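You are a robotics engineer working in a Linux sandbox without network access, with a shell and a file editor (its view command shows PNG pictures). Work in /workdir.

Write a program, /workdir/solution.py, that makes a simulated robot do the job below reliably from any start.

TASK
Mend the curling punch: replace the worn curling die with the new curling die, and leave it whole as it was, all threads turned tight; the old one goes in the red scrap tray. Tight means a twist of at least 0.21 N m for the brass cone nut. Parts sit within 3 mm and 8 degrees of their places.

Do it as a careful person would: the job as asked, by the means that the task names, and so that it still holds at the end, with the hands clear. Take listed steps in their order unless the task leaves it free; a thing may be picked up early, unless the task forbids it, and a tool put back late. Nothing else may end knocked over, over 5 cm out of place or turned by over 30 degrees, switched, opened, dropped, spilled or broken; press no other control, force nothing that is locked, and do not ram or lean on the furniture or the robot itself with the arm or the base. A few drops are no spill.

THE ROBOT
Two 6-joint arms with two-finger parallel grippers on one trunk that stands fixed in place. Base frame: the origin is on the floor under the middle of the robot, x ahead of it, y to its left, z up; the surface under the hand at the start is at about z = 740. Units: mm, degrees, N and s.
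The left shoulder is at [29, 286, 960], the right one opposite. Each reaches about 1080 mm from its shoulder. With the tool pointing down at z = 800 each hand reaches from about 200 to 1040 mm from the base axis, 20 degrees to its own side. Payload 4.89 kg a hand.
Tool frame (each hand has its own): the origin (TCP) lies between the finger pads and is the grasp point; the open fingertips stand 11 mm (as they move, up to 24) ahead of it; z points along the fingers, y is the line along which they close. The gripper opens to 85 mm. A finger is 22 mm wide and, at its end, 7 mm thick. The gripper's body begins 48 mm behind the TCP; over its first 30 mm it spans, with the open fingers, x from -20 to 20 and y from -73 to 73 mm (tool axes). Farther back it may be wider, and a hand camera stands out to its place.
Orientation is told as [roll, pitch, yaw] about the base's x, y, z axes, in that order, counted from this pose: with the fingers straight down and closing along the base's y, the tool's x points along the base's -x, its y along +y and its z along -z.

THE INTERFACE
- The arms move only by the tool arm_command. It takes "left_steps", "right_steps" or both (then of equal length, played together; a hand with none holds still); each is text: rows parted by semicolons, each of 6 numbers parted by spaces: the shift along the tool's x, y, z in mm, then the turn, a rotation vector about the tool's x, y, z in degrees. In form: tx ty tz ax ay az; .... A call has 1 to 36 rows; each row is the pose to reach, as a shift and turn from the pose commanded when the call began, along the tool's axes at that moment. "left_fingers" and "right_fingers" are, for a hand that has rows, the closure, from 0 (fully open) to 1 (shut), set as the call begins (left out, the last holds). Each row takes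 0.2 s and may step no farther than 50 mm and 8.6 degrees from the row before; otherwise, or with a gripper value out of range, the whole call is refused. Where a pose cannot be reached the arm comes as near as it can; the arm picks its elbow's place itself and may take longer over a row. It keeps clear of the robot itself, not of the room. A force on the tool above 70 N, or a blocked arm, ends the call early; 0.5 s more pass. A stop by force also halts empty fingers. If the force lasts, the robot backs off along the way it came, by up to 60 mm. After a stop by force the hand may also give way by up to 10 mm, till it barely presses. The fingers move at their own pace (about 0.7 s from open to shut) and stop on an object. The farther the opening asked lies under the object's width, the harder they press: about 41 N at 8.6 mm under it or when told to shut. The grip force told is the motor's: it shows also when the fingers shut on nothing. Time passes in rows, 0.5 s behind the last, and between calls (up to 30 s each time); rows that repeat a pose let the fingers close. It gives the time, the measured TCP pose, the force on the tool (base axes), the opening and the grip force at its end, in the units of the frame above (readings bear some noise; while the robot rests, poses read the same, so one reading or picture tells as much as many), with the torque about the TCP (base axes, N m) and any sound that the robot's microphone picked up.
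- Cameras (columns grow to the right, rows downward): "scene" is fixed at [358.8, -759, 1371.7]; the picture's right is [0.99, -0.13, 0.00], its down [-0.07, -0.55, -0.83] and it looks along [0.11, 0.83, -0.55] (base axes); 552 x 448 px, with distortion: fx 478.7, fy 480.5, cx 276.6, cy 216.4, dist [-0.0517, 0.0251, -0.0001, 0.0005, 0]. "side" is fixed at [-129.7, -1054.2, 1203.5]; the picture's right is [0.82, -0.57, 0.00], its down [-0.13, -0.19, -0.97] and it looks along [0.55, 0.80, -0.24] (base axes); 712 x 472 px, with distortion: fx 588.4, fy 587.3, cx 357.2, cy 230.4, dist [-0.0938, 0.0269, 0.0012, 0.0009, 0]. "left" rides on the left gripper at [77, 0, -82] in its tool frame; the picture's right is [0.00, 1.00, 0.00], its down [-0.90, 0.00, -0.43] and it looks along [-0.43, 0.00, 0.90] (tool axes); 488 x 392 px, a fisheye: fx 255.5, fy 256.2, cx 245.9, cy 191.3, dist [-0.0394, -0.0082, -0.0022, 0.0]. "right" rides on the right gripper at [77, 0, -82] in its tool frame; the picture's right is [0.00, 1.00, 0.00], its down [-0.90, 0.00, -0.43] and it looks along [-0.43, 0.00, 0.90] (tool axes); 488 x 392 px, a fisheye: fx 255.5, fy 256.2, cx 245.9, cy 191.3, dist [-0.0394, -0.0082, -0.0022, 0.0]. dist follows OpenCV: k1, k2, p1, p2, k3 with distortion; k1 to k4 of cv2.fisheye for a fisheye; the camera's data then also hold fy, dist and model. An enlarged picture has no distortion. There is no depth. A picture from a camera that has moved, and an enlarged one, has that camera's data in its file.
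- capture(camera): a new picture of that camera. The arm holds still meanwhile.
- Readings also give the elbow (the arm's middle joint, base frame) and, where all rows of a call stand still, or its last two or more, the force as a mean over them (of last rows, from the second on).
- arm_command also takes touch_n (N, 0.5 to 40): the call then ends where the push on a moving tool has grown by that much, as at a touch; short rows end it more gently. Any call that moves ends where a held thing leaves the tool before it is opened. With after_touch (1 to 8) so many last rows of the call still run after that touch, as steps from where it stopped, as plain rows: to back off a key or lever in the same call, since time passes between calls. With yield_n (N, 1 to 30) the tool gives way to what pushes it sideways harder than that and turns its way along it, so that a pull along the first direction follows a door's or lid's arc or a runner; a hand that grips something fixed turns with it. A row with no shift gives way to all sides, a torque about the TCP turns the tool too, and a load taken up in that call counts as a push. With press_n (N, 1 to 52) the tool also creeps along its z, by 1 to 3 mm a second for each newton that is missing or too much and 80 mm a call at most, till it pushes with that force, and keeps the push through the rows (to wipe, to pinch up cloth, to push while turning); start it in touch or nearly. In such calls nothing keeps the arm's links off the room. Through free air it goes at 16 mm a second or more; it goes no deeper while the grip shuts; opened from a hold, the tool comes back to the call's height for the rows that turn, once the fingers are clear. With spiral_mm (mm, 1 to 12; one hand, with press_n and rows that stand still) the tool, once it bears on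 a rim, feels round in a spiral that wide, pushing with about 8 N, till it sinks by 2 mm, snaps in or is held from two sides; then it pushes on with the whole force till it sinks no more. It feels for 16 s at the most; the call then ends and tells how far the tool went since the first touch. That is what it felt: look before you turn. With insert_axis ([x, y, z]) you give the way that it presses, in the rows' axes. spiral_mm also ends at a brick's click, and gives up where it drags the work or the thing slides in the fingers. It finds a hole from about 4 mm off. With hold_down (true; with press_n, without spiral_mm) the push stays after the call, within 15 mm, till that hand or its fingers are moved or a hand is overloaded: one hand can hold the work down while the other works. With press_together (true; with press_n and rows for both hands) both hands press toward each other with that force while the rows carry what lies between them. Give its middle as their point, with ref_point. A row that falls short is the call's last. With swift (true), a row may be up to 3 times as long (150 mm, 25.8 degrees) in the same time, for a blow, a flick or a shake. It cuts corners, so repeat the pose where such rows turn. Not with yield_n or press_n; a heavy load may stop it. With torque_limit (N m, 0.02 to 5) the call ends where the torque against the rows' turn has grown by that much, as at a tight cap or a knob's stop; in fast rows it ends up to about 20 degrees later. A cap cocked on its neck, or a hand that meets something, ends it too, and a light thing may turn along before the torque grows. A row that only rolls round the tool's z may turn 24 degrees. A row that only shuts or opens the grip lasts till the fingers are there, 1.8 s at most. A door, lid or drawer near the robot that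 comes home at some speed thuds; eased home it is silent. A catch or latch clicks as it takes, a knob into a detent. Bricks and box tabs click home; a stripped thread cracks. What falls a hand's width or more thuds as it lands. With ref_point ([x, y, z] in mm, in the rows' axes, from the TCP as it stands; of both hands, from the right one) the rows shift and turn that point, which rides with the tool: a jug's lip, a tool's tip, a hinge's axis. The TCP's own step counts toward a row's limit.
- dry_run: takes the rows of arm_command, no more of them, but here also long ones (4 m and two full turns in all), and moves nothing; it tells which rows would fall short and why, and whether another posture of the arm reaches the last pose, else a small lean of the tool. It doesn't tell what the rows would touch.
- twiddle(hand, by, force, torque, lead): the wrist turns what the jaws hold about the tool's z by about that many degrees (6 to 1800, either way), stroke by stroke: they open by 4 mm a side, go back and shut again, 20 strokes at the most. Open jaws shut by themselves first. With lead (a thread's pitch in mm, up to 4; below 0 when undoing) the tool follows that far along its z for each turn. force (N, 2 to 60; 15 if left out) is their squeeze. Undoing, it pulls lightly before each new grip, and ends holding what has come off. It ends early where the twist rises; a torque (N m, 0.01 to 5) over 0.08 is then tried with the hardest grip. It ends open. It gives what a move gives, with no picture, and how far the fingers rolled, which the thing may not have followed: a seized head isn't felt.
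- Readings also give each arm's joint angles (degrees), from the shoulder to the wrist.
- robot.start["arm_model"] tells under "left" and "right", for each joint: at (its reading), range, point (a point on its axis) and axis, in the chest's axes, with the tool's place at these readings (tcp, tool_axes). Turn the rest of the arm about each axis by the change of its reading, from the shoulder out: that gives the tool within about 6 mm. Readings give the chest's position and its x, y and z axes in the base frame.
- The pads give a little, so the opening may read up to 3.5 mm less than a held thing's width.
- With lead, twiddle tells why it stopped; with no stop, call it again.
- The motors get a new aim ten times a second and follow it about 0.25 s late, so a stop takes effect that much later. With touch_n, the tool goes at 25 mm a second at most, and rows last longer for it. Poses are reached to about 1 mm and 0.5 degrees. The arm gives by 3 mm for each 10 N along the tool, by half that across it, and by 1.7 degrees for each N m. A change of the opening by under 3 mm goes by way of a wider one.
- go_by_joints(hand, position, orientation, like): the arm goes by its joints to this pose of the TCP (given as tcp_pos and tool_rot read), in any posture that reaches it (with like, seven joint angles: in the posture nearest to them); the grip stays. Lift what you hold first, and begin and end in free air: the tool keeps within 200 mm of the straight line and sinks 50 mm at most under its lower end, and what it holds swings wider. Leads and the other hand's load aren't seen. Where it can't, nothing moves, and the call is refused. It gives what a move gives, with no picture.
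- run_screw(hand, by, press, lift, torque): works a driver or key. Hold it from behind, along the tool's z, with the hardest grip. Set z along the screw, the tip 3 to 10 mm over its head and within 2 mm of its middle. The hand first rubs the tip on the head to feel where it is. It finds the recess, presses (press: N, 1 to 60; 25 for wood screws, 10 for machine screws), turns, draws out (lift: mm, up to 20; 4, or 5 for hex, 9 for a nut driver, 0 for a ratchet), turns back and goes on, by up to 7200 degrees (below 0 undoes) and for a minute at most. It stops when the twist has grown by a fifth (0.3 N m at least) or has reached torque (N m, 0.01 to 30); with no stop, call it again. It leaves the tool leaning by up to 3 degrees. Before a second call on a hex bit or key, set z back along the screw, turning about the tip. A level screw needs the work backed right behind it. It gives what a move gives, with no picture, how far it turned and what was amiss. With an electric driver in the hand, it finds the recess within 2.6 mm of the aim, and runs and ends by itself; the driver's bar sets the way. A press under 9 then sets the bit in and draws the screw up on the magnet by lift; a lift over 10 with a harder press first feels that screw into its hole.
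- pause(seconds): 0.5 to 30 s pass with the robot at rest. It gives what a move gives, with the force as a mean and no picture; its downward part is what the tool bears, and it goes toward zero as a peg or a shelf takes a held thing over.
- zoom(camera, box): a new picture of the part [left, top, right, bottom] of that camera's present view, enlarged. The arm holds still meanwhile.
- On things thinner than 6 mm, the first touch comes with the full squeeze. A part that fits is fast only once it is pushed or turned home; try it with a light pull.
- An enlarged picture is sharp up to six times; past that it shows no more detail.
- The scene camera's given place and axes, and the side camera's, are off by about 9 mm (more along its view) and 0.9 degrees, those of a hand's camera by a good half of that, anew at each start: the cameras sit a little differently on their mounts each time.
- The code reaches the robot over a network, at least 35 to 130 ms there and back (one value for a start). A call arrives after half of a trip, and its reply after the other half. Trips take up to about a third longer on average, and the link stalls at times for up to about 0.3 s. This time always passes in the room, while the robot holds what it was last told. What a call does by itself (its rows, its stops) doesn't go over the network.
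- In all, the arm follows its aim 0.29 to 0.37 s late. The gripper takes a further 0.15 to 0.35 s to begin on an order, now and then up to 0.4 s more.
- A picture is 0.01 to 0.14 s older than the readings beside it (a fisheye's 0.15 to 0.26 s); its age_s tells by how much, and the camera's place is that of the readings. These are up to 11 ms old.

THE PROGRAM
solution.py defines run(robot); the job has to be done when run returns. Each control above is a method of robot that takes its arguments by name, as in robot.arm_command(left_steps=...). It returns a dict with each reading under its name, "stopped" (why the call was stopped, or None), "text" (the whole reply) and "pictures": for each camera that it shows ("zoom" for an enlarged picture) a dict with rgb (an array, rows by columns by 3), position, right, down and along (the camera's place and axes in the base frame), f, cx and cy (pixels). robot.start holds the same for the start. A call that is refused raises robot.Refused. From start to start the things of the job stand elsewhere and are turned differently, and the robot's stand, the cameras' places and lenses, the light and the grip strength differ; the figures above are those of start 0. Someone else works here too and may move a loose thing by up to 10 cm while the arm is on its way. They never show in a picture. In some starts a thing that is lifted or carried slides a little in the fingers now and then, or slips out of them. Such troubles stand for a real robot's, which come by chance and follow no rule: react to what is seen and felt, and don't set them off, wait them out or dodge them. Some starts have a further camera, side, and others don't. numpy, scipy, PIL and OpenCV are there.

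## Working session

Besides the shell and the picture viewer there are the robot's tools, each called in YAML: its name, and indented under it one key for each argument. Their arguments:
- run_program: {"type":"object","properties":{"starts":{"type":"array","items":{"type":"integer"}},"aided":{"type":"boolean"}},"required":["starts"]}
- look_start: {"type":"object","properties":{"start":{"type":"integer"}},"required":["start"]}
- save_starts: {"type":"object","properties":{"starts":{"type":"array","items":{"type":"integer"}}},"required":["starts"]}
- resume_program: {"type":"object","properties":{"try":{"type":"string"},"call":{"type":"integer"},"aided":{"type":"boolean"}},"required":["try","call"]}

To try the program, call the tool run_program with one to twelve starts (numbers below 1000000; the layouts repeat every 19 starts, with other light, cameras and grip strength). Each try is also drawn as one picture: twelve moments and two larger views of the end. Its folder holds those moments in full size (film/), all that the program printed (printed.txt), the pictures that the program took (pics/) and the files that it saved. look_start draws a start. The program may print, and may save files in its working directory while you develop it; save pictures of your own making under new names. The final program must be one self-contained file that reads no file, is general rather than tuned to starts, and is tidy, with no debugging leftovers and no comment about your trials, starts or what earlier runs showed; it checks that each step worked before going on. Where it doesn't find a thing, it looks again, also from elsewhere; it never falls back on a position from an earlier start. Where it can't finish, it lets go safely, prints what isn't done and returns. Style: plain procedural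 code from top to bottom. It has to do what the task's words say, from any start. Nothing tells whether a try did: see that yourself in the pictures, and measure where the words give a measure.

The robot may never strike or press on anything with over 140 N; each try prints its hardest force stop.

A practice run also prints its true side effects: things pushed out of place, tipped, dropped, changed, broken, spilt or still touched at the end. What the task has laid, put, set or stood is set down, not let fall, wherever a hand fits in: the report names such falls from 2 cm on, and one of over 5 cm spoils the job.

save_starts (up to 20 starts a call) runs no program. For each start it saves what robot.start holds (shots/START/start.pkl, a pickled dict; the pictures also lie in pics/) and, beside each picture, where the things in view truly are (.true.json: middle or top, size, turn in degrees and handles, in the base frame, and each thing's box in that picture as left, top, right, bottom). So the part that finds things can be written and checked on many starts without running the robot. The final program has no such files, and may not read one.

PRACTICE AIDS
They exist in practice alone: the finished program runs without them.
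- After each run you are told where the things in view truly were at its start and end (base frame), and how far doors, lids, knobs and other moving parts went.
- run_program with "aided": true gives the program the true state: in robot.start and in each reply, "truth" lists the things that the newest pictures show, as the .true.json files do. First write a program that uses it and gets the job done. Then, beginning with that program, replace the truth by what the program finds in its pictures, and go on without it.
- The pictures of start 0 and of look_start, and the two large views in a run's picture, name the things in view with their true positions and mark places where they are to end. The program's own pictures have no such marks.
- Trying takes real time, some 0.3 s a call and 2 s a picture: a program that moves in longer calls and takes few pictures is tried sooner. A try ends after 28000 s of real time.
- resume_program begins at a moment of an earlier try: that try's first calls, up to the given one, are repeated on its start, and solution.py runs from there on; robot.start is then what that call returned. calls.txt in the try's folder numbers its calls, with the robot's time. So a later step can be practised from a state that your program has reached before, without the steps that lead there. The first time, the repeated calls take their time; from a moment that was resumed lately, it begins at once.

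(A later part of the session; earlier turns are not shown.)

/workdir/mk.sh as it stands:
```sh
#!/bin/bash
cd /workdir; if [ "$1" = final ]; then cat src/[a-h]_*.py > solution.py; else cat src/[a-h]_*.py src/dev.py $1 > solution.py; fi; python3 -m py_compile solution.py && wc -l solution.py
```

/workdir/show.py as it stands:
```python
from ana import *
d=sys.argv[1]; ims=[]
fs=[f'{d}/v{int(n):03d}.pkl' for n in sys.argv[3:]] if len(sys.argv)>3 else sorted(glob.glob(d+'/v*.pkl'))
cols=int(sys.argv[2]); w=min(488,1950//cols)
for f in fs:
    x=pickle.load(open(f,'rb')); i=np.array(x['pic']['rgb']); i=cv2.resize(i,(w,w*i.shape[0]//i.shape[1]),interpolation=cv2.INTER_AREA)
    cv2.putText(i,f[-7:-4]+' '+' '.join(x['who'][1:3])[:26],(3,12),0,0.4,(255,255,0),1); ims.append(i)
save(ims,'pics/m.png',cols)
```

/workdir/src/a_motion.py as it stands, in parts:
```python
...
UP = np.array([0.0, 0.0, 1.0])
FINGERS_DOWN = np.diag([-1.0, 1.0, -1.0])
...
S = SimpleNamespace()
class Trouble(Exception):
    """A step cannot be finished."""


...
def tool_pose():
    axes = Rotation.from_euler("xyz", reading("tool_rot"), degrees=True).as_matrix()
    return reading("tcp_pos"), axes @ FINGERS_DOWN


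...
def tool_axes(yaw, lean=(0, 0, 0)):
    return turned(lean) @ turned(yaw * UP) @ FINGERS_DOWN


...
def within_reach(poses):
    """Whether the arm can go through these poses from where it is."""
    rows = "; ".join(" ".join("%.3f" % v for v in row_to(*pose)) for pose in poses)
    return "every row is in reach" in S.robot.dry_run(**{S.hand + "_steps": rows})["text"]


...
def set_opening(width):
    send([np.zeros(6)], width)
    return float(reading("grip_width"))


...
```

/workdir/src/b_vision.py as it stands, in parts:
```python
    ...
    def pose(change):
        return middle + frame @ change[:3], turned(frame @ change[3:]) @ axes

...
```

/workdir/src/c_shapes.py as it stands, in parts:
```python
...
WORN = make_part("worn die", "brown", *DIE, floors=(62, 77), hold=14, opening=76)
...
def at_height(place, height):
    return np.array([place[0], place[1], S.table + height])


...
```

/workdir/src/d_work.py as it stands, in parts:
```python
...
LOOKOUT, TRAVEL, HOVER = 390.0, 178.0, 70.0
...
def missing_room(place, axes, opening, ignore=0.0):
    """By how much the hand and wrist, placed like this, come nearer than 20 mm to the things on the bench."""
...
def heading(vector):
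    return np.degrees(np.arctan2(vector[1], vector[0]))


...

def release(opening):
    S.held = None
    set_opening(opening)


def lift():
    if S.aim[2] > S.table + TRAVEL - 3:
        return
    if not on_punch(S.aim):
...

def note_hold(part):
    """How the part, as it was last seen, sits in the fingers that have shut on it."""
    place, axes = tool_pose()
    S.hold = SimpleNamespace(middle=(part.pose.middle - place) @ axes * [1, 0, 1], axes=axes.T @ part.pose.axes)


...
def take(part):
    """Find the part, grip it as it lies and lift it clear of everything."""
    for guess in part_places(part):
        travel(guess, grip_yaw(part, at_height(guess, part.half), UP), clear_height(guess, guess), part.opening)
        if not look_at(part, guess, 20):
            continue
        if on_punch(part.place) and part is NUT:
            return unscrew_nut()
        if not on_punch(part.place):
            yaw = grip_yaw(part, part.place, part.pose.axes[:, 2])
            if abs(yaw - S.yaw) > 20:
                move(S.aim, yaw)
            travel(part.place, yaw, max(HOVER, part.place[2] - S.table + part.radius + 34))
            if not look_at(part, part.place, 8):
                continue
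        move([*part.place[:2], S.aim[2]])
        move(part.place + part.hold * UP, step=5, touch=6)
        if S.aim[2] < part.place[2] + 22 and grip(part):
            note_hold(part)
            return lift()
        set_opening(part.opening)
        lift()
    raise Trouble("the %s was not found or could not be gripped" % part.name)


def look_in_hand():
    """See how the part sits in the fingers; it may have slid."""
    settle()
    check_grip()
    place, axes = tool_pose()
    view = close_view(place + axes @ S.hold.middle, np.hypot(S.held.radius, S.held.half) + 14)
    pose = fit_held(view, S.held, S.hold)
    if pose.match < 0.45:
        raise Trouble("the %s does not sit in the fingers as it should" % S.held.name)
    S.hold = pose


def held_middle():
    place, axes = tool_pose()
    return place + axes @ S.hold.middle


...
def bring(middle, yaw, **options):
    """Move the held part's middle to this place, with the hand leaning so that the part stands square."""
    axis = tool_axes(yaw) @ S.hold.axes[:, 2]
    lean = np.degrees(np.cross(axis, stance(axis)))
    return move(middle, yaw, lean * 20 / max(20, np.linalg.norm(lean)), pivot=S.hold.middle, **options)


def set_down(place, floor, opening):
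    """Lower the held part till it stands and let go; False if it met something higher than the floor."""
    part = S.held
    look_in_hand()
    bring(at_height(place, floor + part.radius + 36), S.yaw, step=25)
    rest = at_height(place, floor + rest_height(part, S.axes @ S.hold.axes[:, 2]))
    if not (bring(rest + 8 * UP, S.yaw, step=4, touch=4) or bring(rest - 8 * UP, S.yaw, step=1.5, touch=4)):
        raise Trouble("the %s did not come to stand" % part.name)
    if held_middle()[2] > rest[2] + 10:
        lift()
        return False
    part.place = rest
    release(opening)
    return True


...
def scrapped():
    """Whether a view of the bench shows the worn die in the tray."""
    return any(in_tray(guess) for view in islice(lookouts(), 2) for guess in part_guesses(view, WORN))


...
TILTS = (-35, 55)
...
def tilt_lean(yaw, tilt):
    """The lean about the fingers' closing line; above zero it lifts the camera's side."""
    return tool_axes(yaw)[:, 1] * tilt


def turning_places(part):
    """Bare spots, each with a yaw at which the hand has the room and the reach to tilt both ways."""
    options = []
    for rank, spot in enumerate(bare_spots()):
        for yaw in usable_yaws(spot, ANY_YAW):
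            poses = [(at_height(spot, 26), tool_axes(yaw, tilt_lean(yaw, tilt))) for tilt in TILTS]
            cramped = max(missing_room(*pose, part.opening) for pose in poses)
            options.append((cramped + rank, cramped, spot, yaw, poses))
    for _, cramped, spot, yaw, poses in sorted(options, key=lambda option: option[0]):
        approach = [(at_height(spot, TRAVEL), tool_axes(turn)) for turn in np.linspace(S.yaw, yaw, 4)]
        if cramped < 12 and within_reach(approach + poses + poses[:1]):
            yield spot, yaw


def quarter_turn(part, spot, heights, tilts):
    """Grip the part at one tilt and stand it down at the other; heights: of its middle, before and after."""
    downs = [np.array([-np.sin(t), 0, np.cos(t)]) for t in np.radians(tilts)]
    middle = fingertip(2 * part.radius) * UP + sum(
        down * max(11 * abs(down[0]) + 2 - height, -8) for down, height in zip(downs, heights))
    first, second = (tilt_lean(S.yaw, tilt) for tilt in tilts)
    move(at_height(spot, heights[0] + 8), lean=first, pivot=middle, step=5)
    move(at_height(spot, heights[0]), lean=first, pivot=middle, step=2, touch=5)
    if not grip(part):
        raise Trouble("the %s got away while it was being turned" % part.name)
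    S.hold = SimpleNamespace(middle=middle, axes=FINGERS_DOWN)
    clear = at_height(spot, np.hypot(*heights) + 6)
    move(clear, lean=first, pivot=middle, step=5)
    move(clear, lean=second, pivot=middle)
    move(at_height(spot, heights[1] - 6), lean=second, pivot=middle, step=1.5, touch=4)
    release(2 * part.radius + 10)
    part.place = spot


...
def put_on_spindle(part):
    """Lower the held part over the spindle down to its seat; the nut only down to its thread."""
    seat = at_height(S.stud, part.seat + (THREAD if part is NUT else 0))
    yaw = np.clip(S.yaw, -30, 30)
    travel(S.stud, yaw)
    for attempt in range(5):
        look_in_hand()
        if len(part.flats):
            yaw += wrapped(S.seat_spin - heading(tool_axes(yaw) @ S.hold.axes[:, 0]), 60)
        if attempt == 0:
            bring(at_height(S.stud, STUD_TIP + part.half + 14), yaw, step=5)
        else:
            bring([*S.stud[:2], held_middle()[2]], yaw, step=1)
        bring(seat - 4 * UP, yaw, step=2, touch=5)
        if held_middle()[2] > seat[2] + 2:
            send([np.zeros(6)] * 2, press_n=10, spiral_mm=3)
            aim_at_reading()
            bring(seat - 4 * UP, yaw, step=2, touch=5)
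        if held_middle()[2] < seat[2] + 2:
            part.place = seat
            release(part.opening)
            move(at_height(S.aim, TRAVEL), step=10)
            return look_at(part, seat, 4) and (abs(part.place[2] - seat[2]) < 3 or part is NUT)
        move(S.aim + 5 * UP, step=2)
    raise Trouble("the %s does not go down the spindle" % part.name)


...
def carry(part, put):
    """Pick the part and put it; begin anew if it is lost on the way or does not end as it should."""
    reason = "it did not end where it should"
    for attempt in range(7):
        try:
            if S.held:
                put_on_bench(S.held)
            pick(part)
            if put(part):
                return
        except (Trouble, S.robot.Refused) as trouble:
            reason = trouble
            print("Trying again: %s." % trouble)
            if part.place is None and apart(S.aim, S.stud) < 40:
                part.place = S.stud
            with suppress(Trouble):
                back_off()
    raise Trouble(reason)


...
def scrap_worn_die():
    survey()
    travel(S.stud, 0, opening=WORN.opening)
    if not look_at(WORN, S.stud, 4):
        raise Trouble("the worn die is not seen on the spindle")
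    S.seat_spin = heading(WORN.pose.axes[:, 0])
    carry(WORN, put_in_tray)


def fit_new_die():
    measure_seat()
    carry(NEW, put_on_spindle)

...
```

```bash
cd /workdir && n=$(grep -n "PRINT Trying again: the pilot cone slipped" runs/016_start19/log.txt | head -1 | cut -d: -f1); sed -n "$((n-32)),$((n+6))p" runs/016_start19/log.txt | cut -c1-260
```

```text
#275 set_opening<release<quarter_turn t=515.1 p=[561.6, -184.7, 767.2] r=[-0.2, 55.1, -135.3] F=[0.0, 0.1, 0.1] T=[0.0, -0.01, -0.02] w=53.6 g=0.1 
#276 move t=517.6 p=[561.1, -184.3, 830.6] r=[0.1, 0.1, -135.0] F=[0.1, 0.5, -0.5] T=[0.01, -0.01, 0.01] w=53.6 g=0.0 
#277 move t=518.9 p=[568.8, -177.2, 824.8] r=[0.1, 0.2, -135.0] F=[-0.2, -0.8, -0.6] T=[0.0, 0.0, -0.02] w=53.6 g=0.0 
#279 zoom close_view new c 467 134 748 y66 t0 | nylon 567 -179 761 y135 t99 | brass 580 -93 749 y63 t0 | worn  485 -90 810 y-90 t0 | red s 397 -187 751 y-59 t0
#280 move t=524.8 p=[568.9, -177.4, 893.2] r=[0.2, -0.1, 19.4] F=[0.7, 0.1, -0.2] T=[-0.01, -0.01, 0.0] w=53.6 g=0.2 
#281 move t=527.1 p=[568.7, -177.7, 917.5] r=[-0.1, 0.0, 72.5] F=[0.1, 0.0, 0.4] T=[0.01, 0.0, -0.01] w=53.8 g=0.1 
#283 zoom close_view new c 467 134 748 y66 t0 | nylon 567 -179 761 y135 t99 | brass 580 -93 749 y63 t0 | worn  485 -90 810 y-90 t0 | red s 397 -187 751 y-59 t0
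#284 move t=532.4 p=[568.8, -177.4, 824.4] r=[-0.3, 0.3, -47.8] F=[-0.3, 0.0, 0.2] T=[-0.01, 0.01, -0.01] w=53.8 g=0.1 
#286 zoom close_view new c 467 134 748 y66 t0 | nylon 567 -179 761 y135 t99 | brass 580 -93 749 y63 t0 | worn  485 -90 810 y-90 t0 | red s 397 -187 751 y-59 t0
   >> TIPPED pilot cone 1
#287 move<travel<lookouts<part_places t=536.5 p=[568.8, -178.0, 1128.9] r=[-0.1, 0.2, -47.7] F=[0.3, -0.2, -0.1] T=[0.01, -0.03, -0.02] w=53.8 g=0.0 
#288 move<travel<lookouts<part_places t=538.9 p=[485.2, -89.1, 1129.5] r=[0.0, 0.1, -0.1] F=[-0.1, 0.0, -0.1] T=[-0.01, 0.02, 0.01] w=53.8 g=0.1 
#290 capture wide_view<lookouts<part_places<take new c 467 134 748 y66 t0 | nylon 567 -179 761 y135 t99 | brass 580 -93 749 y63 t0 | worn  485 -90 810 y-90 t0 | red s 397 -187 751 y-59 t0
   >> find_tray place=[394.92, -189.58, 750.94] yaw=30 
   >> part_guesses pilot cone [[562.92, -179.58, 773.94], [570.92, -93.58, 773.94], [380.92, -237.58, 773.94], [342.92, -175.58, 773.94]] 
   >> clear_yaw [135.00, 0.00] 
#291 move<travel<take<pick t=545.8 p=[563.7, -178.9, 917.2] r=[0.3, -0.1, 135.0] F=[-0.2, -0.5, 0.0] T=[0.0, 0.02, 0.02] w=61.6 g=0.1 
#293 zoom close_view<look_at<take<pick new c 467 134 748 y66 t0 | nylon 567 -179 761 y135 t99 | brass 580 -93 749 y63 t0 | worn  485 -90 810 y-90 t0 | red s 397 -187 751 y-59 t0
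   >> fit_resting pilot cone middle=[566.14, -179.61, 756.94] axes=[-0.0, -0.0, 1.0] match=0.52 colour=0.43 
   >> fit_resting pilot cone middle=[567.14, -180.0, 765.18] axes=[-0.67, -0.74, -0.03] match=1.05 colour=0.88 
   >> clear_yaw [47.62, 15.73] 
#294 move<take<pick<carry t=554.9 p=[563.0, -179.8, 917.7] r=[0.2, -0.1, 47.7] F=[0.0, 0.3, 0.4] T=[0.02, -0.01, 0.01] w=61.6 g=0.1 
#295 move<travel<take<pick t=556.6 p=[567.5, -180.1, 820.8] r=[0.3, -0.1, 47.8] F=[0.0, 0.3, -0.1] T=[0.03, -0.03, 0.02] w=61.6 g=0.0 
#297 zoom close_view<look_at<take<pick new c 467 134 748 y66 t0 | nylon 567 -179 761 y135 t99 | brass 580 -93 749 y63 t0 | worn  485 -90 810 y-90 t0 | red s 397 -187 751 y-59 t0
   >> fit_resting pilot cone middle=[569.09, -173.46, 756.94] axes=[0.0, -0.0, 1.0] match=0.47 colour=0.46 
   >> fit_resting pilot cone middle=[565.37, -180.14, 763.12] axes=[-0.7, -0.72, -0.07] match=0.92 colour=0.72 
#298 move<take<pick<carry t=560.1 p=[566.1, -180.9, 820.9] r=[0.2, -0.1, 47.8] F=[-0.5, 0.4, 0.3] T=[0.02, 0.03, -0.01] w=61.6 g=0.0 
#299 move<take<pick<carry t=562.9 p=[565.1, -179.8, 773.5] r=[0.2, -0.1, 47.8] F=[-0.8, -0.1, -1.1] T=[-0.02, 0.02, -0.01] w=61.6 g=0.0 
#300 set_opening<grip<take<pick t=565.0 p=[565.1, -179.8, 773.7] r=[0.2, 0.0, 47.7] F=[-0.2, -0.9, 0.1] T=[0.0, 0.03, 0.0] w=43.9 g=33.7 
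#301 move<lift<take<pick t=567.7 p=[565.5, -180.1, 917.4] r=[0.2, 0.0, 47.7] F=[-0.7, 0.3, -0.3] T=[-0.02, 0.03, 0.0] w=43.9 g=34.2 
#302 dry within_reach<turning_places<stand_up<pick every row is in reach
#303 move<travel<put_at<stand_up t=574.6 p=[382.1, -17.7, 917.4] r=[-0.2, 0.1, 59.9] F=[-0.3, 0.2, -1.0] T=[0.0, -0.01, 0.0] w=0.0 g=22.6 heard: thud, thud stopped in row 9 (right hand): the held thing left the tool
   >> PRINT Trying again: the pilot cone slipped out of the fingers.
#305 set_opening<back_off<carry t=577.9 p=[382.1, -17.7, 917.4] r=[-0.3, 0.1, 59.9] F=[0.1, 0.5, -0.3] T=[-0.02, 0.02, -0.01] w=75.9 g=0.0 
#306 move<travel<lookouts<part_places t=580.4 p=[382.5, -18.8, 1130.0] r=[0.1, 0.0, 59.9] F=[0.0, 0.7, -0.3] T=[-0.04, -0.04, -0.04] w=75.9 g=0.1 
#307 move<travel<lookouts<part_places t=583.1 p=[484.8, -88.7, 1130.4] r=[-0.1, 0.0, -0.1] F=[-0.8, -0.2, 0.1] T=[0.03, 0.01, 0.01] w=75.9 g=0.1 
#309 capture wide_view<lookouts<part_places<take new c 467 134 748 y66 t0 | nylon 140 -331 21 y-109 t99 | brass 580 -93 749 y63 t0 | worn  485 -90 810 y-90 t0 | red s 397 -187 751 y-59 t0
   >> find_tray place=[394.92, -189.58, 750.94] yaw=30 
   >> part_guesses pilot cone [[570.92, -93.58, 773.94], [462.92, 122.42, 773.94], [380.92, -237.58, 773.94], [446.92, -201.58, 773.94]] 
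```

```bash
cd /workdir && n=$(grep -n "PRINT Trying again: a move was cut" runs/016_start25/log.txt | head -1 | cut -d: -f1); sed -n "$((n-24)),$((n+6))p" runs/016_start25/log.txt | cut -c1-330; echo; n=$(grep -n "PRINT Trying again: a move was cut" runs/016_start29/log.txt | head -1 | cut -d: -f1); sed -n "$((n-10)),$((n+4))p" runs/016_start29/log.txt | cut -c1-330
```

```text
   >> clear_yaw [30.00, 0.00] 
#644 move<travel<take<pick t=1127.3 p=[337.9, 306.2, 811.9] r=[0.0, 0.2, 29.9] F=[-0.6, -0.4, 0.0] T=[0.06, 0.0, 0.02] w=76.1 g=0.0 
#646 zoom close_view<look_at<take<pick new c 338 307 748 y-98 t180 | nylon 413 218 757 y142 t0 | brass 329 219 749 y-68 t0 | worn  385 110 810 y-90 t0 | red s 351 2 751 y-54 t0
   >> fit_resting new die middle=[337.69, 307.02, 747.85] axes=[-0.0, -0.0, -1.0] match=1.11 colour=0.59 
#647 move<take<pick<carry t=1130.5 p=[338.0, 307.5, 811.7] r=[0.0, 0.2, 29.9] F=[0.3, -0.2, -0.1] T=[0.03, 0.02, 0.02] w=76.1 g=0.1 
#648 move<take<pick<carry t=1133.2 p=[338.7, 306.6, 762.1] r=[0.0, 0.2, 29.9] F=[-0.4, 0.3, 0.0] T=[0.02, 0.01, 0.02] w=76.1 g=0.1 
#649 set_opening<grip<take<pick t=1135.3 p=[338.3, 306.5, 761.9] r=[0.1, 0.3, 29.9] F=[-1.0, -1.0, 0.1] T=[0.0, -0.08, -0.01] w=57.8 g=40.6 
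#650 move<lift<take<pick t=1137.9 p=[337.0, 307.8, 917.4] r=[-0.1, 0.1, 29.9] F=[0.0, 0.5, -3.3] T=[0.0, -0.01, -0.03] w=57.8 g=40.7 
#651 dry within_reach<turning_places<stand_up<pick every row is in reach
#652 move<travel<put_at<stand_up t=1148.5 p=[275.7, 168.0, 918.8] r=[0.2, -0.2, -129.1] F=[0.5, 0.4, -2.3] T=[0.0, 0.01, -0.01] w=57.8 g=40.4 
#653 move<travel<put_at<stand_up t=1149.6 p=[273.0, 162.4, 918.0] r=[0.3, 0.1, -135.1] F=[-0.7, 0.4, -3.5] T=[-0.05, -0.04, 0.01] w=57.8 g=40.4 
#655 capture wide_view<put_at<stand_up<pick new c 274 163 904 y97 t180 | nylon 413 218 757 y142 t0 | brass 329 219 749 y-68 t0 | worn  385 110 810 y-90 t0 | red s 351 2 751 y-54 t0
#656 zoom close_view<look_in_hand<set_down<put_at new c 274 163 904 y97 t180 | nylon 413 218 757 y142 t0 | brass 329 219 749 y-68 t0 | worn  385 110 810 y-90 t0 | red s 351 2 751 y-54 t0
   >> fit_held new die middle=[0.55, 0.11, 14.29] axes=[-0.0, -0.0, 1.0] match=1.07 colour=0.59 
#657 move<bring<set_down<put_at t=1154.0 p=[273.4, 162.6, 820.2] r=[0.3, 0.1, -135.1] F=[-0.1, 0.3, -2.8] T=[0.02, -0.02, -0.01] w=57.8 g=40.6 
#658 move<bring<set_down<put_at t=1157.3 p=[272.4, 162.1, 770.6] r=[0.3, 0.1, -135.1] F=[0.3, -0.7, -3.3] T=[0.0, 0.03, 0.01] w=57.8 g=40.2 
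#659 move<bring<set_down<put_at t=1159.5 p=[272.8, 162.6, 762.1] r=[0.3, 0.1, -135.1] F=[-0.4, 0.1, -1.8] T=[0.04, -0.02, -0.01] w=57.8 g=40.8 stopped in row 8 (left hand): TOUCH
#660 set_opening<release<set_down<put_at t=1160.8 p=[272.8, 162.5, 762.2] r=[-0.2, 0.1, -135.1] F=[0.0, 0.2, 0.5] T=[0.01, -0.01, 0.0] w=67.9 g=0.1 
#661 move<quarter_turn<stand_up<pick t=1162.9 p=[275.8, 165.0, 772.0] r=[0.0, -34.9, -135.1] F=[0.4, 0.3, -0.1] T=[-0.02, 0.02, -0.01] w=67.9 g=0.1 
#662 move<quarter_turn<stand_up<pick t=1164.4 p=[275.5, 165.1, 764.1] r=[0.0, -34.9, -135.1] F=[0.0, 0.2, 0.7] T=[-0.02, 0.02, 0.01] w=67.9 g=0.0 
#663 set_opening<grip<quarter_turn<stand_up t=1166.5 p=[275.5, 165.0, 764.1] r=[0.0, -34.8, -135.1] F=[-0.1, 0.7, 0.6] T=[0.03, 0.08, -0.01] w=57.6 g=40.5 
#664 move<quarter_turn<stand_up<pick t=1168.8 p=[275.2, 165.1, 792.6] r=[-0.1, -34.8, -135.1] F=[0.2, 0.1, -2.8] T=[0.04, 0.0, 0.01] w=57.6 g=40.3 
#665 move<quarter_turn<stand_up<pick t=1172.0 p=[262.0, 150.5, 779.8] r=[0.1, 55.0, -134.8] F=[0.0, -0.5, -3.2] T=[-0.03, 0.03, 0.01] w=57.6 g=40.5 
#666 move<quarter_turn<stand_up<pick t=1173.5 p=[262.1, 150.5, 778.2] r=[0.0, 54.9, -134.8] F=[1.1, 0.3, -2.7] T=[-0.03, 0.04, -0.01] w=57.6 g=40.6 left hand out of reach, approached as far as the arm can: row 4 (row 4: the arm would meet the robot's body; short by 4.0 mm and 0.0 degrees)
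   >> PRINT Trying again: a move was cut short (out of reach).
#668 move<lift<back_off<carry t=1177.6 p=[261.6, 150.1, 916.8] r=[0.3, 0.3, -134.8] F=[0.5, -0.5, -3.4] T=[0.01, 0.01, 0.01] w=57.6 g=40.7 
   >> clear_yaw [-120.00, 0.00] 
#669 move<travel<put_at<put_on_bench t=1179.3 p=[272.7, 161.9, 918.0] r=[-0.3, 0.0, -120.1] F=[-0.2, -0.3, -2.8] T=[-0.03, -0.04, 0.01] w=57.6 g=40.5 
#671 capture wide_view<put_at<put_on_bench<carry new c 276 168 903 y117 t145 | nylon 413 218 757 y142 t0 | brass 329 219 749 y-68 t0 | worn  385 110 810 y-90 t0 | red s 351 2 751 y-54 t0
#672 zoom close_view<look_in_hand<set_down<put_at new c 276 168 903 y117 t145 | nylon 413 218 757 y142 t0 | brass 329 219 749 y-68 t0 | worn  385 110 810 y-90 t0 | red s 351 2 751 y-54 t0
   >> fit_held new die middle=[7.76, -0.12, 17.65] axes=[-0.05, -0.0, -1.0] match=0.00 colour=0.01 

   >> fit_held pilot cone middle=[-0.63, 0.06, 12.8] axes=[-0.98, 0.02, 0.17] match=0.97 colour=0.80 
#333 move<bring<set_down<put_at t=597.9 p=[264.2, 139.2, 810.3] r=[0.2, -9.8, 74.8] F=[0.1, -1.0, -0.9] T=[-0.03, 0.0, 0.01] w=44.0 g=41.9 
#334 move<bring<set_down<put_at t=600.2 p=[264.7, 139.5, 782.3] r=[0.2, -9.7, 74.8] F=[-0.4, -0.1, -0.4] T=[0.02, -0.03, 0.04] w=44.0 g=41.8 
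#335 move<bring<set_down<put_at t=602.2 p=[264.6, 139.4, 774.9] r=[0.2, -9.7, 74.8] F=[0.5, 0.3, 0.5] T=[0.0, 0.01, 0.0] w=44.0 g=42.8 stopped in row 7 (right hand): TOUCH
#336 set_opening<release<set_down<put_at t=604.1 p=[264.6, 139.4, 774.9] r=[0.2, -9.8, 74.8] F=[0.5, -0.3, 0.9] T=[0.02, -0.01, 0.02] w=54.5 g=0.2 
#337 move<quarter_turn<stand_up<pick t=606.8 p=[267.8, 152.5, 775.6] r=[-0.1, 54.8, 74.9] F=[0.1, -0.5, -0.3] T=[-0.03, -0.05, 0.0] w=54.5 g=0.1 
#338 move<quarter_turn<stand_up<pick t=608.4 p=[268.0, 152.2, 767.8] r=[-0.1, 54.8, 74.9] F=[1.6, 0.2, -0.8] T=[-0.01, 0.0, 0.01] w=54.5 g=0.0 
#339 set_opening<grip<quarter_turn<stand_up t=610.3 p=[267.9, 152.4, 767.1] r=[0.1, 54.9, 75.1] F=[-1.0, 0.0, -1.0] T=[-0.02, 0.02, 0.01] w=43.6 g=42.8 
#340 move<quarter_turn<stand_up<pick t=611.9 p=[267.7, 152.3, 779.1] r=[0.1, 54.9, 75.1] F=[-0.2, 0.2, 0.3] T=[0.01, 0.01, 0.01] w=41.0 g=15.9 
#341 move<quarter_turn<stand_up<pick t=615.8 p=[263.3, 134.4, 797.4] r=[-0.6, -35.5, 75.3] F=[-1.8, -10.3, 28.7] T=[-0.11, 0.01, 0.0] w=35.9 g=38.7 
   >> PRINT Trying again: a move was cut short (the arm fell short).
#343 move<lift<back_off<carry t=618.8 p=[264.1, 138.3, 823.5] r=[0.3, -23.7, 75.1] F=[-1.5, 0.6, 0.0] T=[0.02, 0.0, -0.02] w=0.0 g=30.9 stopped in row 5 (right hand): the held thing left the tool
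#345 move<travel<lookouts<part_places t=623.2 p=[264.0, 138.7, 1129.6] r=[-0.3, 0.0, 75.1] F=[0.9, 0.5, 0.1] T=[0.01, -0.02, -0.02] w=0.0 g=30.4 
#346 move<travel<lookouts<part_places t=626.1 p=[385.3, -89.2, 1131.1] r=[0.1, 0.0, -0.1] F=[0.2, 0.1, 0.5] T=[-0.03, 0.02, -0.02] w=0.0 g=30.6 
#348 capture wide_view<lookouts<part_places<take new c 412 121 748 y66 t0 | nylon 265 142 761 y-20 t98 | brass 342 38 749 y77 t0 | worn  385 -90 810 y-90 t0 | red s 374 -198 751 y-90 t0
```

```bash
cd /workdir && cp -r src old/src_ctx4a && python3 - <<'EOF'
import re
p='src/d_work.py'; s=open(p).read()
def rep(a,b,n=1):
    global s
    assert s.count(a)>=1,(a,s.count(a))
    if n==1: assert s.count(a)==1,(a,s.count(a))
    s=s.replace(a,b)
rep('''def release(opening):
    S.held = None
    set_opening(opening)
''','''def release(opening):
    """Let go, and note how the part is left."""
    place, axes = tool_pose()
    part, S.held = S.held, None
    part.place = place + axes @ S.hold.middle
    part.pose = SimpleNamespace(middle=part.place, axes=axes @ S.hold.axes)
    set_opening(opening)
''')
rep('''    raise Trouble("the %s was not found or could not be gripped" % part.name)''','''    raise Missing("the %s was not found or could not be gripped" % part.name)''')
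rep('''    """See how the part sits in the fingers; it may have slid."""''','''    """See how the part sits in the fingers, for it may have slid; tells whether that could be made out."""''')
rep('''    if pose.match < 0.45:
        raise Trouble("the %s does not sit in the fingers as it should" % S.held.name)
    S.hold = pose
''','''    if pose.match > 0.45:
        S.hold = pose
    return pose.match > 0.45
''')
rep('''    part = S.held
    look_in_hand()
    bring(at_height(place, floor + part.radius + 36)''','''    part, doubt = S.held, 10 if look_in_hand() else 25
    bring(at_height(place, floor + part.radius + 36)''')
rep('''bring(rest - 8 * UP, S.yaw, step=1.5, touch=4)):''','''bring(rest - doubt * UP, S.yaw, step=1.5, touch=4)):''')
rep('''    if held_middle()[2] > rest[2] + 10:
        lift()
        return False
    part.place = rest
''','''    if held_middle()[2] > rest[2] + doubt:
        lift()
        return False
''')
rep('''            poses = [(at_height(spot, 26), tool_axes(yaw, tilt_lean(yaw, tilt))) for tilt in TILTS]
            cramped = max(missing_room(*pose, part.opening) for pose in poses)
            options.append((cramped + rank, cramped, spot, yaw, poses))
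    for _, cramped, spot, yaw, poses in sorted(options, key=lambda option: option[0]):
        approach = [(at_height(spot, TRAVEL), tool_axes(turn)) for turn in np.linspace(S.yaw, yaw, 4)]
        if cramped < 12 and within_reach(approach + poses + poses[:1]):
            yield spot, yaw
''','''            leans = [tool_axes(yaw, tilt_lean(yaw, tilt)) for tilt in TILTS]
            cramped = max(missing_room(at_height(spot, 26), axes, part.opening) for axes in leans)
            options.append((cramped + rank, cramped, spot, yaw, leans))
    for _, cramped, spot, yaw, leans in sorted(options, key=lambda option: option[0]):
        approach = [(at_height(spot, TRAVEL), tool_axes(turn)) for turn in np.linspace(S.yaw, yaw, 4)]
        poses = [(at_height(spot, 5) - back * axes[:, 2], axes) for axes in leans + leans[:1] for back in (45, 0)]
        if cramped < 12 and within_reach(approach + poses):
            yield spot, yaw
''')
rep('''    S.hold = SimpleNamespace(middle=middle, axes=FINGERS_DOWN)
''','''    note_hold(part)
''')
rep('''    release(2 * part.radius + 10)
    part.place = spot
''','''    release(2 * part.radius + 10)
''')
rep('''        look_in_hand()
        if len(part.flats):''','''        if not look_in_hand():
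            raise Trouble("the %s does not sit in the fingers as it should" % part.name)
        if len(part.flats):''')
rep('''            part.place = seat
            release(part.opening)''','''            release(part.opening)''')
rep('''                return
        except (Trouble, S.robot.Refused) as trouble:
            reason = trouble''','''                return
        except Missing:
            raise
        except (Trouble, S.robot.Refused) as trouble:
            reason = trouble''')
rep('''    S.seat_spin = heading(WORN.pose.axes[:, 0])
    carry(WORN, put_in_tray)
''','''    S.seat_spin = heading(WORN.pose.axes[:, 0])
    try:
        carry(WORN, put_in_tray)
    except Missing:
        if not scrapped():
            raise
''')
open(p,'w').write(s)
p='src/a_motion.py'; s=open(p).read()
rep('''    """A step cannot be finished."""
''','''    """A step cannot be finished as it was begun."""


class Missing(Trouble):
    """A search of the whole bench did not get the part into the hand."""
''')
open(p,'w').write(s)
EOF
./mk.sh
```

```text
1324 solution.py
```

run_program:
  starts: [23,0,19,21]
  aided: true

```text
start 23: the program ran to its end; ended at 901 s after 475 calls; force stops 0; side effects: none; picture: runs/017_start23/film.png
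truly, at the start (base frame, mm): new curling die middle [872.0, 95.0, 748.0], turned 146.0 degrees; nylon pilot cone middle [668.0, -18.0, 835.0], turned -135.0 degrees; brass cone nut middle [668.0, -18.0, 861.0], turned -135.0 degrees; worn curling die middle [668.0, -18.0, 810.0], turned -135.0 degrees; red scrap tray top [626.0, -151.0, 744.0], turned -153.0 degrees; red scrap tray middle [626.0, -151.0, 751.0], turned -153.0 degrees; five-cup stack middle [544.0, -446.0, 773.0], turned 175.0 degrees
truly, at the end (base frame, mm): new curling die middle [668.0, -18.0, 810.0], turned 167.0 degrees; nylon pilot cone middle [669.0, -18.0, 835.0], turned -172.0 degrees; brass cone nut middle [668.0, -18.0, 861.0], turned 169.0 degrees; worn curling die middle [626.0, -151.0, 752.0], turned -153.0 degrees; red scrap tray top [626.0, -151.0, 744.0], turned -153.0 degrees; five-cup stack middle [456.0, -492.0, 773.0], turned -115.0 degrees; five-cup stack middle [537.0, -559.0, 773.0], turned -60.0 degrees; five-cup stack middle [544.0, -446.0, 773.0], turned 175.0 degrees; five-cup stack middle [626.0, -513.0, 773.0], turned -135.0 degrees; red scrap tray middle [626.0, -151.0, 751.0], turned -153.0 degrees; curling punch leaflet middle [890.0, -201.0, 873.0], turned -129.0 degrees; sleeving leaflet middle [572.0, -805.0, 873.0], turned -135.0 degrees
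The punch is mended; the nut bore a twist of 0.33 N m.
robot time 900.4 real 1296

start 0: the program ran to its end; ended at 699 s after 367 calls; force stops 0; side effects: none; picture: runs/017_start0/film.png
truly, at the start (base frame, mm): new curling die middle [467.0, 134.0, 748.0], turned 66.0 degrees; nylon pilot cone middle [485.0, -90.0, 835.0], turned -90.0 degrees; brass cone nut middle [485.0, -90.0, 861.0], turned -90.0 degrees; worn curling die middle [485.0, -90.0, 810.0], turned -90.0 degrees; red scrap tray top [397.0, -187.0, 744.0], turned -59.0 degrees; five-cup stack middle [700.0, -480.0, 773.0], turned -140.0 degrees; brass ejector middle [579.0, 295.0, 774.0], turned -90.0 degrees; brass ejector middle [637.0, 295.0, 774.0], turned -90.0 degrees; five-cup stack middle [805.0, -470.0, 773.0], turned -90.0 degrees; brass ejector middle [695.0, 295.0, 774.0], turned -90.0 degrees; five-cup stack middle [670.0, -575.0, 773.0], turned -70.0 degrees; five-cup stack middle [775.0, -565.0, 773.0], turned -15.0 degrees; brass ejector middle [753.0, 295.0, 774.0], turned -90.0 degrees; curling punch leaflet middle [780.0, -32.0, 873.0], turned -81.0 degrees; nylon cup mould middle [595.0, 378.0, 764.0], turned -90.0 degrees; nylon cup mould middle [692.0, 378.0, 764.0], turned -90.0 degrees
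truly, at the end (base frame, mm): new curling die middle [485.0, -90.0, 810.0], turned 92.0 degrees; nylon pilot cone middle [485.0, -90.0, 835.0], turned -107.0 degrees; brass cone nut middle [485.0, -90.0, 861.0], turned 67.0 degrees; worn curling die middle [399.0, -188.0, 752.0], turned -105.0 degrees; red scrap tray top [397.0, -187.0, 744.0], turned -59.0 degrees; nylon cup mould middle [595.0, 475.0, 764.0], turned -90.0 degrees; red scrap tray middle [397.0, -187.0, 751.0], turned -59.0 degrees; nylon cup mould middle [595.0, 378.0, 764.0], turned -90.0 degrees; curling punch leaflet middle [780.0, -32.0, 873.0], turned -81.0 degrees; brass ejector middle [579.0, 295.0, 774.0], turned -90.0 degrees; nylon cup mould middle [692.0, 475.0, 764.0], turned -90.0 degrees; brass ejector middle [637.0, 295.0, 774.0], turned -90.0 degrees
Trying again: the new die does not sit in the fingers as it should.
Trying again: the new die slipped out of the fingers.
The punch is mended; the nut bore a twist of 0.34 N m.
robot time 699.2 real 1044

start 19: the program ran to its end; ended at 684 s after 391 calls; force stops 0; side effects: none; picture: runs/017_start19/film.png
truly, at the start (base frame, mm): new curling die middle [467.0, 134.0, 748.0], turned 66.0 degrees; nylon pilot cone middle [485.0, -90.0, 835.0], turned -90.0 degrees; brass cone nut middle [485.0, -90.0, 861.0], turned -90.0 degrees; worn curling die middle [485.0, -90.0, 810.0], turned -90.0 degrees; red scrap tray top [397.0, -187.0, 744.0], turned -59.0 degrees; brass ejector middle [579.0, 295.0, 774.0], turned -90.0 degrees; brass ejector middle [637.0, 295.0, 774.0], turned -90.0 degrees; curling punch leaflet middle [780.0, -32.0, 873.0], turned -81.0 degrees; brass ejector middle [695.0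, 295.0, 774.0], turned -90.0 degrees; brass ejector middle [753.0, 295.0, 774.0], turned -90.0 degrees; five-cup stack middle [700.0, -480.0, 773.0], turned -140.0 degrees; nylon cup mould middle [595.0, 378.0, 764.0], turned -90.0 degrees; red scrap tray middle [397.0, -187.0, 751.0], turned -59.0 degrees
truly, at the end (base frame, mm): new curling die middle [485.0, -90.0, 810.0], turned 30.0 degrees; nylon pilot cone middle [485.0, -90.0, 835.0], turned -112.0 degrees; brass cone nut middle [485.0, -90.0, 861.0], turned 65.0 degrees; worn curling die middle [398.0, -188.0, 752.0], turned -102.0 degrees; red scrap tray top [397.0, -187.0, 744.0], turned -59.0 degrees; nylon cup mould middle [595.0, 475.0, 764.0], turned -90.0 degrees; red scrap tray middle [397.0, -187.0, 751.0], turned -59.0 degrees; nylon cup mould middle [595.0, 378.0, 764.0], turned -90.0 degrees; curling punch leaflet middle [780.0, -32.0, 873.0], turned -81.0 degrees; brass ejector middle [579.0, 295.0, 774.0], turned -90.0 degrees; nylon cup mould middle [692.0, 475.0, 764.0], turned -90.0 degrees; brass ejector middle [637.0, 295.0, 774.0], turned -90.0 degrees
Trying again: the new die does not sit in the fingers as it should.
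Trying again: the new die slipped out of the fingers.
Trying again: the new die does not sit in the fingers as it should.
Trying again: the new die does not sit in the fingers as it should.
The punch is mended; the nut bore a twist of 0.37 N m.
robot time 684.1 real 1057

start 21: the program ran to its end; ended at 552 s after 308 calls; force stops 0; side effects: none; picture: runs/017_start21/film.png
truly, at the start (base frame, mm): new curling die middle [313.0, 177.0, 748.0], turned 102.0 degrees; nylon pilot cone middle [385.0, 60.0, 835.0], turned -90.0 degrees; brass cone nut middle [385.0, 60.0, 861.0], turned -90.0 degrees; worn curling die middle [385.0, 60.0, 810.0], turned -90.0 degrees; red scrap tray top [418.0, -40.0, 744.0], turned -106.0 degrees; brass ejector middle [537.0, 445.0, 774.0], turned -90.0 degrees; brass ejector middle [595.0, 445.0, 774.0], turned -90.0 degrees; brass ejector middle [479.0, 445.0, 774.0], turned -90.0 degrees; brass ejector middle [653.0, 445.0, 774.0], turned -90.0 degrees; brass ejector middle [711.0, 445.0, 774.0], turned -90.0 degrees; curling punch leaflet middle [635.0, 153.0, 873.0], turned -98.0 degrees; nylon cup mould middle [592.0, 528.0, 764.0], turned -90.0 degrees; nylon cup mould middle [495.0, 528.0, 764.0], turned -90.0 degrees; blue clamp bell middle [695.0, 524.0, 765.0], turned -90.0 degrees; red scrap tray middle [418.0, -40.0, 751.0], turned -106.0 degrees; five-cup stack middle [600.0, -330.0, 773.0], turned -140.0 degrees
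truly, at the end (base frame, mm): new curling die middle [385.0, 60.0, 810.0], turned 86.0 degrees; nylon pilot cone middle [385.0, 60.0, 835.0], turned -107.0 degrees; brass cone nut middle [385.0, 60.0, 861.0], turned 121.0 degrees; worn curling die middle [418.0, -41.0, 752.0], turned -63.0 degrees; red scrap tray top [418.0, -40.0, 744.0], turned -106.0 degrees; five-cup stack middle [570.0, -425.0, 773.0], turned -70.0 degrees; red scrap tray middle [418.0, -40.0, 751.0], turned -106.0 degrees; curling punch leaflet middle [635.0, 153.0, 873.0], turned -98.0 degrees; five-cup stack middle [600.0, -330.0, 773.0], turned -140.0 degrees; five-cup stack middle [675.0, -415.0, 773.0], turned -15.0 degrees
The punch is mended; the nut bore a twist of 0.34 N m.
robot time 552.2 real 921
```

```bash
cd /workdir && for s in 0 19; do echo == $s; grep -B1 -E ">> fit_held new" runs/017_start$s/log.txt | grep -v '^--' | cut -c1-150;  done; n=$(grep -n "PRINT Trying again" runs/017_start19/log.txt | head -1 | cut -d: -f1); sed -n "$((n-10)),$((n+8))p" runs/017_start19/log.txt | cut -c1-250
```

```text
== 0
#181 zoom close_view<look_in_hand<put_on_spindle<carry new c 484 -89 904 y67 t0 | nylon 425 11 757 y-105 t0 | brass 510 19 749 y95 t0 | worn  399 -188
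   >> fit_held new die middle=[0.45, 0.36, 14.17] axes=[-0.01, 0.0, -1.0] match=0.00 colour=0.12 
#185 zoom close_view<look_in_hand<set_down<put_at new c 578 -169 904 y67 t0 | nylon 425 11 757 y-105 t0 | brass 510 19 749 y95 t0 | worn  399 -188 752
   >> fit_held new die middle=[0.41, 0.36, 14.18] axes=[-0.01, 0.0, -1.0] match=0.89 colour=0.20 
#232 zoom close_view<look_in_hand<put_on_spindle<carry new c 484 -91 902 y68 t0 | nylon 425 11 757 y-105 t0 | brass 510 19 749 y95 t0 | worn  399 -188
   >> fit_held new die middle=[-0.19, 0.3, 16.18] axes=[-0.0, 0.0, -1.0] match=0.86 colour=0.16 
== 19
#180 zoom close_view<look_in_hand<put_on_spindle<carry new c 485 -89 905 y67 t0 | nylon 425 10 757 y-109 t0 | brass 508 20 749 y96 t0 | worn  398 -188
   >> fit_held new die middle=[-0.65, 0.26, 14.89] axes=[-0.0, 0.0, -1.0] match=0.00 colour=0.08 
#184 zoom close_view<look_in_hand<set_down<put_at new c 578 -169 904 y67 t0 | nylon 425 10 757 y-109 t0 | brass 508 20 749 y96 t0 | worn  398 -188 752
   >> fit_held new die middle=[-0.64, 0.3, 14.88] axes=[-0.0, 0.0, -1.0] match=0.88 colour=0.20 
#207 zoom close_view<look_in_hand<put_on_spindle<carry new c 486 -90 905 y67 t0 | nylon 425 10 757 y-109 t0 | brass 508 20 749 y96 t0 | worn  398 -188
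   >> fit_held new die middle=[-1.46, 0.24, 14.32] axes=[-0.0, -0.0, -1.0] match=0.00 colour=0.03 
#211 zoom close_view<look_in_hand<set_down<put_at new c 469 93 894 y-7 t0 | nylon 425 10 757 y-109 t0 | brass 508 20 749 y96 t0 | worn  398 -188 752 y
   >> fit_held new die middle=[-1.21, 0.25, 24.33] axes=[-0.01, 0.0, -1.0] match=0.83 colour=0.28 
#231 zoom close_view<look_in_hand<put_on_spindle<carry new c 486 -90 893 y38 t0 | nylon 425 10 757 y-109 t0 | brass 508 20 749 y96 t0 | worn  398 -188
   >> fit_held new die middle=[-1.13, 0.01, 27.01] axes=[-0.03, 0.01, -1.0] match=0.00 colour=-0.03 
#235 zoom close_view<look_in_hand<set_down<put_at new c 469 94 894 y-7 t0 | nylon 425 10 757 y-109 t0 | brass 508 20 749 y96 t0 | worn  398 -188 752 y
   >> fit_held new die middle=[-0.57, 0.3, 24.59] axes=[-0.0, 0.0, -1.0] match=0.82 colour=0.29 
#255 zoom close_view<look_in_hand<put_on_spindle<carry new c 485 -89 903 y38 t0 | nylon 425 10 757 y-109 t0 | brass 508 20 749 y96 t0 | worn  398 -188
   >> fit_held new die middle=[-0.75, 0.23, 13.87] axes=[-0.0, -0.0, -1.0] match=0.86 colour=0.25 
#171 move<travel<take<pick t=301.4 p=[466.6, 134.5, 811.5] r=[0.1, -0.1, -0.1] F=[-0.4, -0.4, 0.1] T=[0.0, -0.01, 0.03] w=76.2 g=0.0 
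#173 zoom close_view<look_at<take<pick new c 467 134 748 y66 t0 | nylon 425 10 757 y-109 t0 | brass 508 20 749 y96 t0 | worn  398 -188 752 y-102 t0 | red s 397 -187 751 y-59 t0
   >> fit_resting new die middle=[467.29, 133.55, 747.79] axes=[0.0, 0.0, 1.0] match=1.15 colour=0.58 
#174 move<take<pick<carry t=304.5 p=[466.6, 134.5, 811.7] r=[0.1, -0.1, -0.1] F=[0.1, 0.1, 0.9] T=[-0.03, -0.02, 0.03] w=76.2 g=0.0 
#175 move<take<pick<carry t=307.2 p=[466.7, 134.7, 762.4] r=[0.1, -0.1, -0.1] F=[0.2, 0.3, -0.5] T=[0.0, -0.01, 0.04] w=76.2 g=0.0 
#176 set_opening<grip<take<pick t=309.3 p=[466.7, 134.6, 762.5] r=[0.0, -0.1, -0.1] F=[-0.6, -0.7, 0.8] T=[0.01, 0.17, -0.04] w=57.5 g=34.4 
#177 move<lift<take<pick t=312.0 p=[466.7, 133.0, 917.9] r=[0.0, -0.1, -0.1] F=[0.4, -0.6, -3.8] T=[0.0, 0.01, 0.02] w=57.5 g=33.5 
#178 move<travel<put_on_spindle<carry t=314.6 p=[484.9, -89.3, 919.4] r=[0.0, -0.1, -0.1] F=[-0.1, -0.2, -2.6] T=[0.02, 0.01, 0.02] w=57.5 g=33.8 
#180 zoom close_view<look_in_hand<put_on_spindle<carry new c 485 -89 905 y67 t0 | nylon 425 10 757 y-109 t0 | brass 508 20 749 y96 t0 | worn  398 -188 752 y-102 t0 | red s 397 -187 751 y-59 t0
   >> fit_held new die middle=[-0.65, 0.26, 14.89] axes=[-0.0, 0.0, -1.0] match=0.00 colour=0.08 
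   >> PRINT Trying again: the new die does not sit in the fingers as it should.
   >> clear_yaw [0.00, 0.00] 
#181 move<travel<put_at<put_on_bench t=319.6 p=[577.6, -169.6, 918.3] r=[0.0, -0.1, -0.1] F=[0.3, -0.6, -2.9] T=[0.01, 0.0, -0.02] w=57.5 g=33.9 
#183 capture wide_view<put_at<put_on_bench<carry new c 578 -169 904 y67 t0 | nylon 425 10 757 y-109 t0 | brass 508 20 749 y96 t0 | worn  398 -188 752 y-102 t0 | red s 397 -187 751 y-59 t0
#184 zoom close_view<look_in_hand<set_down<put_at new c 578 -169 904 y67 t0 | nylon 425 10 757 y-109 t0 | brass 508 20 749 y96 t0 | worn  398 -188 752 y-102 t0 | red s 397 -187 751 y-59 t0
   >> fit_held new die middle=[-0.64, 0.3, 14.88] axes=[-0.0, 0.0, -1.0] match=0.88 colour=0.20 
#185 move<bring<set_down<put_at t=325.2 p=[576.9, -169.9, 818.7] r=[0.0, -0.1, -0.1] F=[0.1, -0.1, 0.1] T=[0.0, -0.01, 0.0] w=0.0 g=22.4 heard: thud stopped in row 6 (right hand): the held thing left the tool
   >> PRINT Trying again: the new die slipped out of the fingers.
#187 set_opening<back_off<carry<fit_new_die t=328.5 p=[576.9, -170.0, 818.7] r=[0.0, -0.1, -0.1] F=[0.5, -1.1, 0.4] T=[0.01, 0.02, -0.01] w=76.8 g=0.2 
```

```bash
cd /workdir && python3 show.py runs/017_start19 4 180 184 207 211 231 235 255 173
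```

```text
(no output)
```

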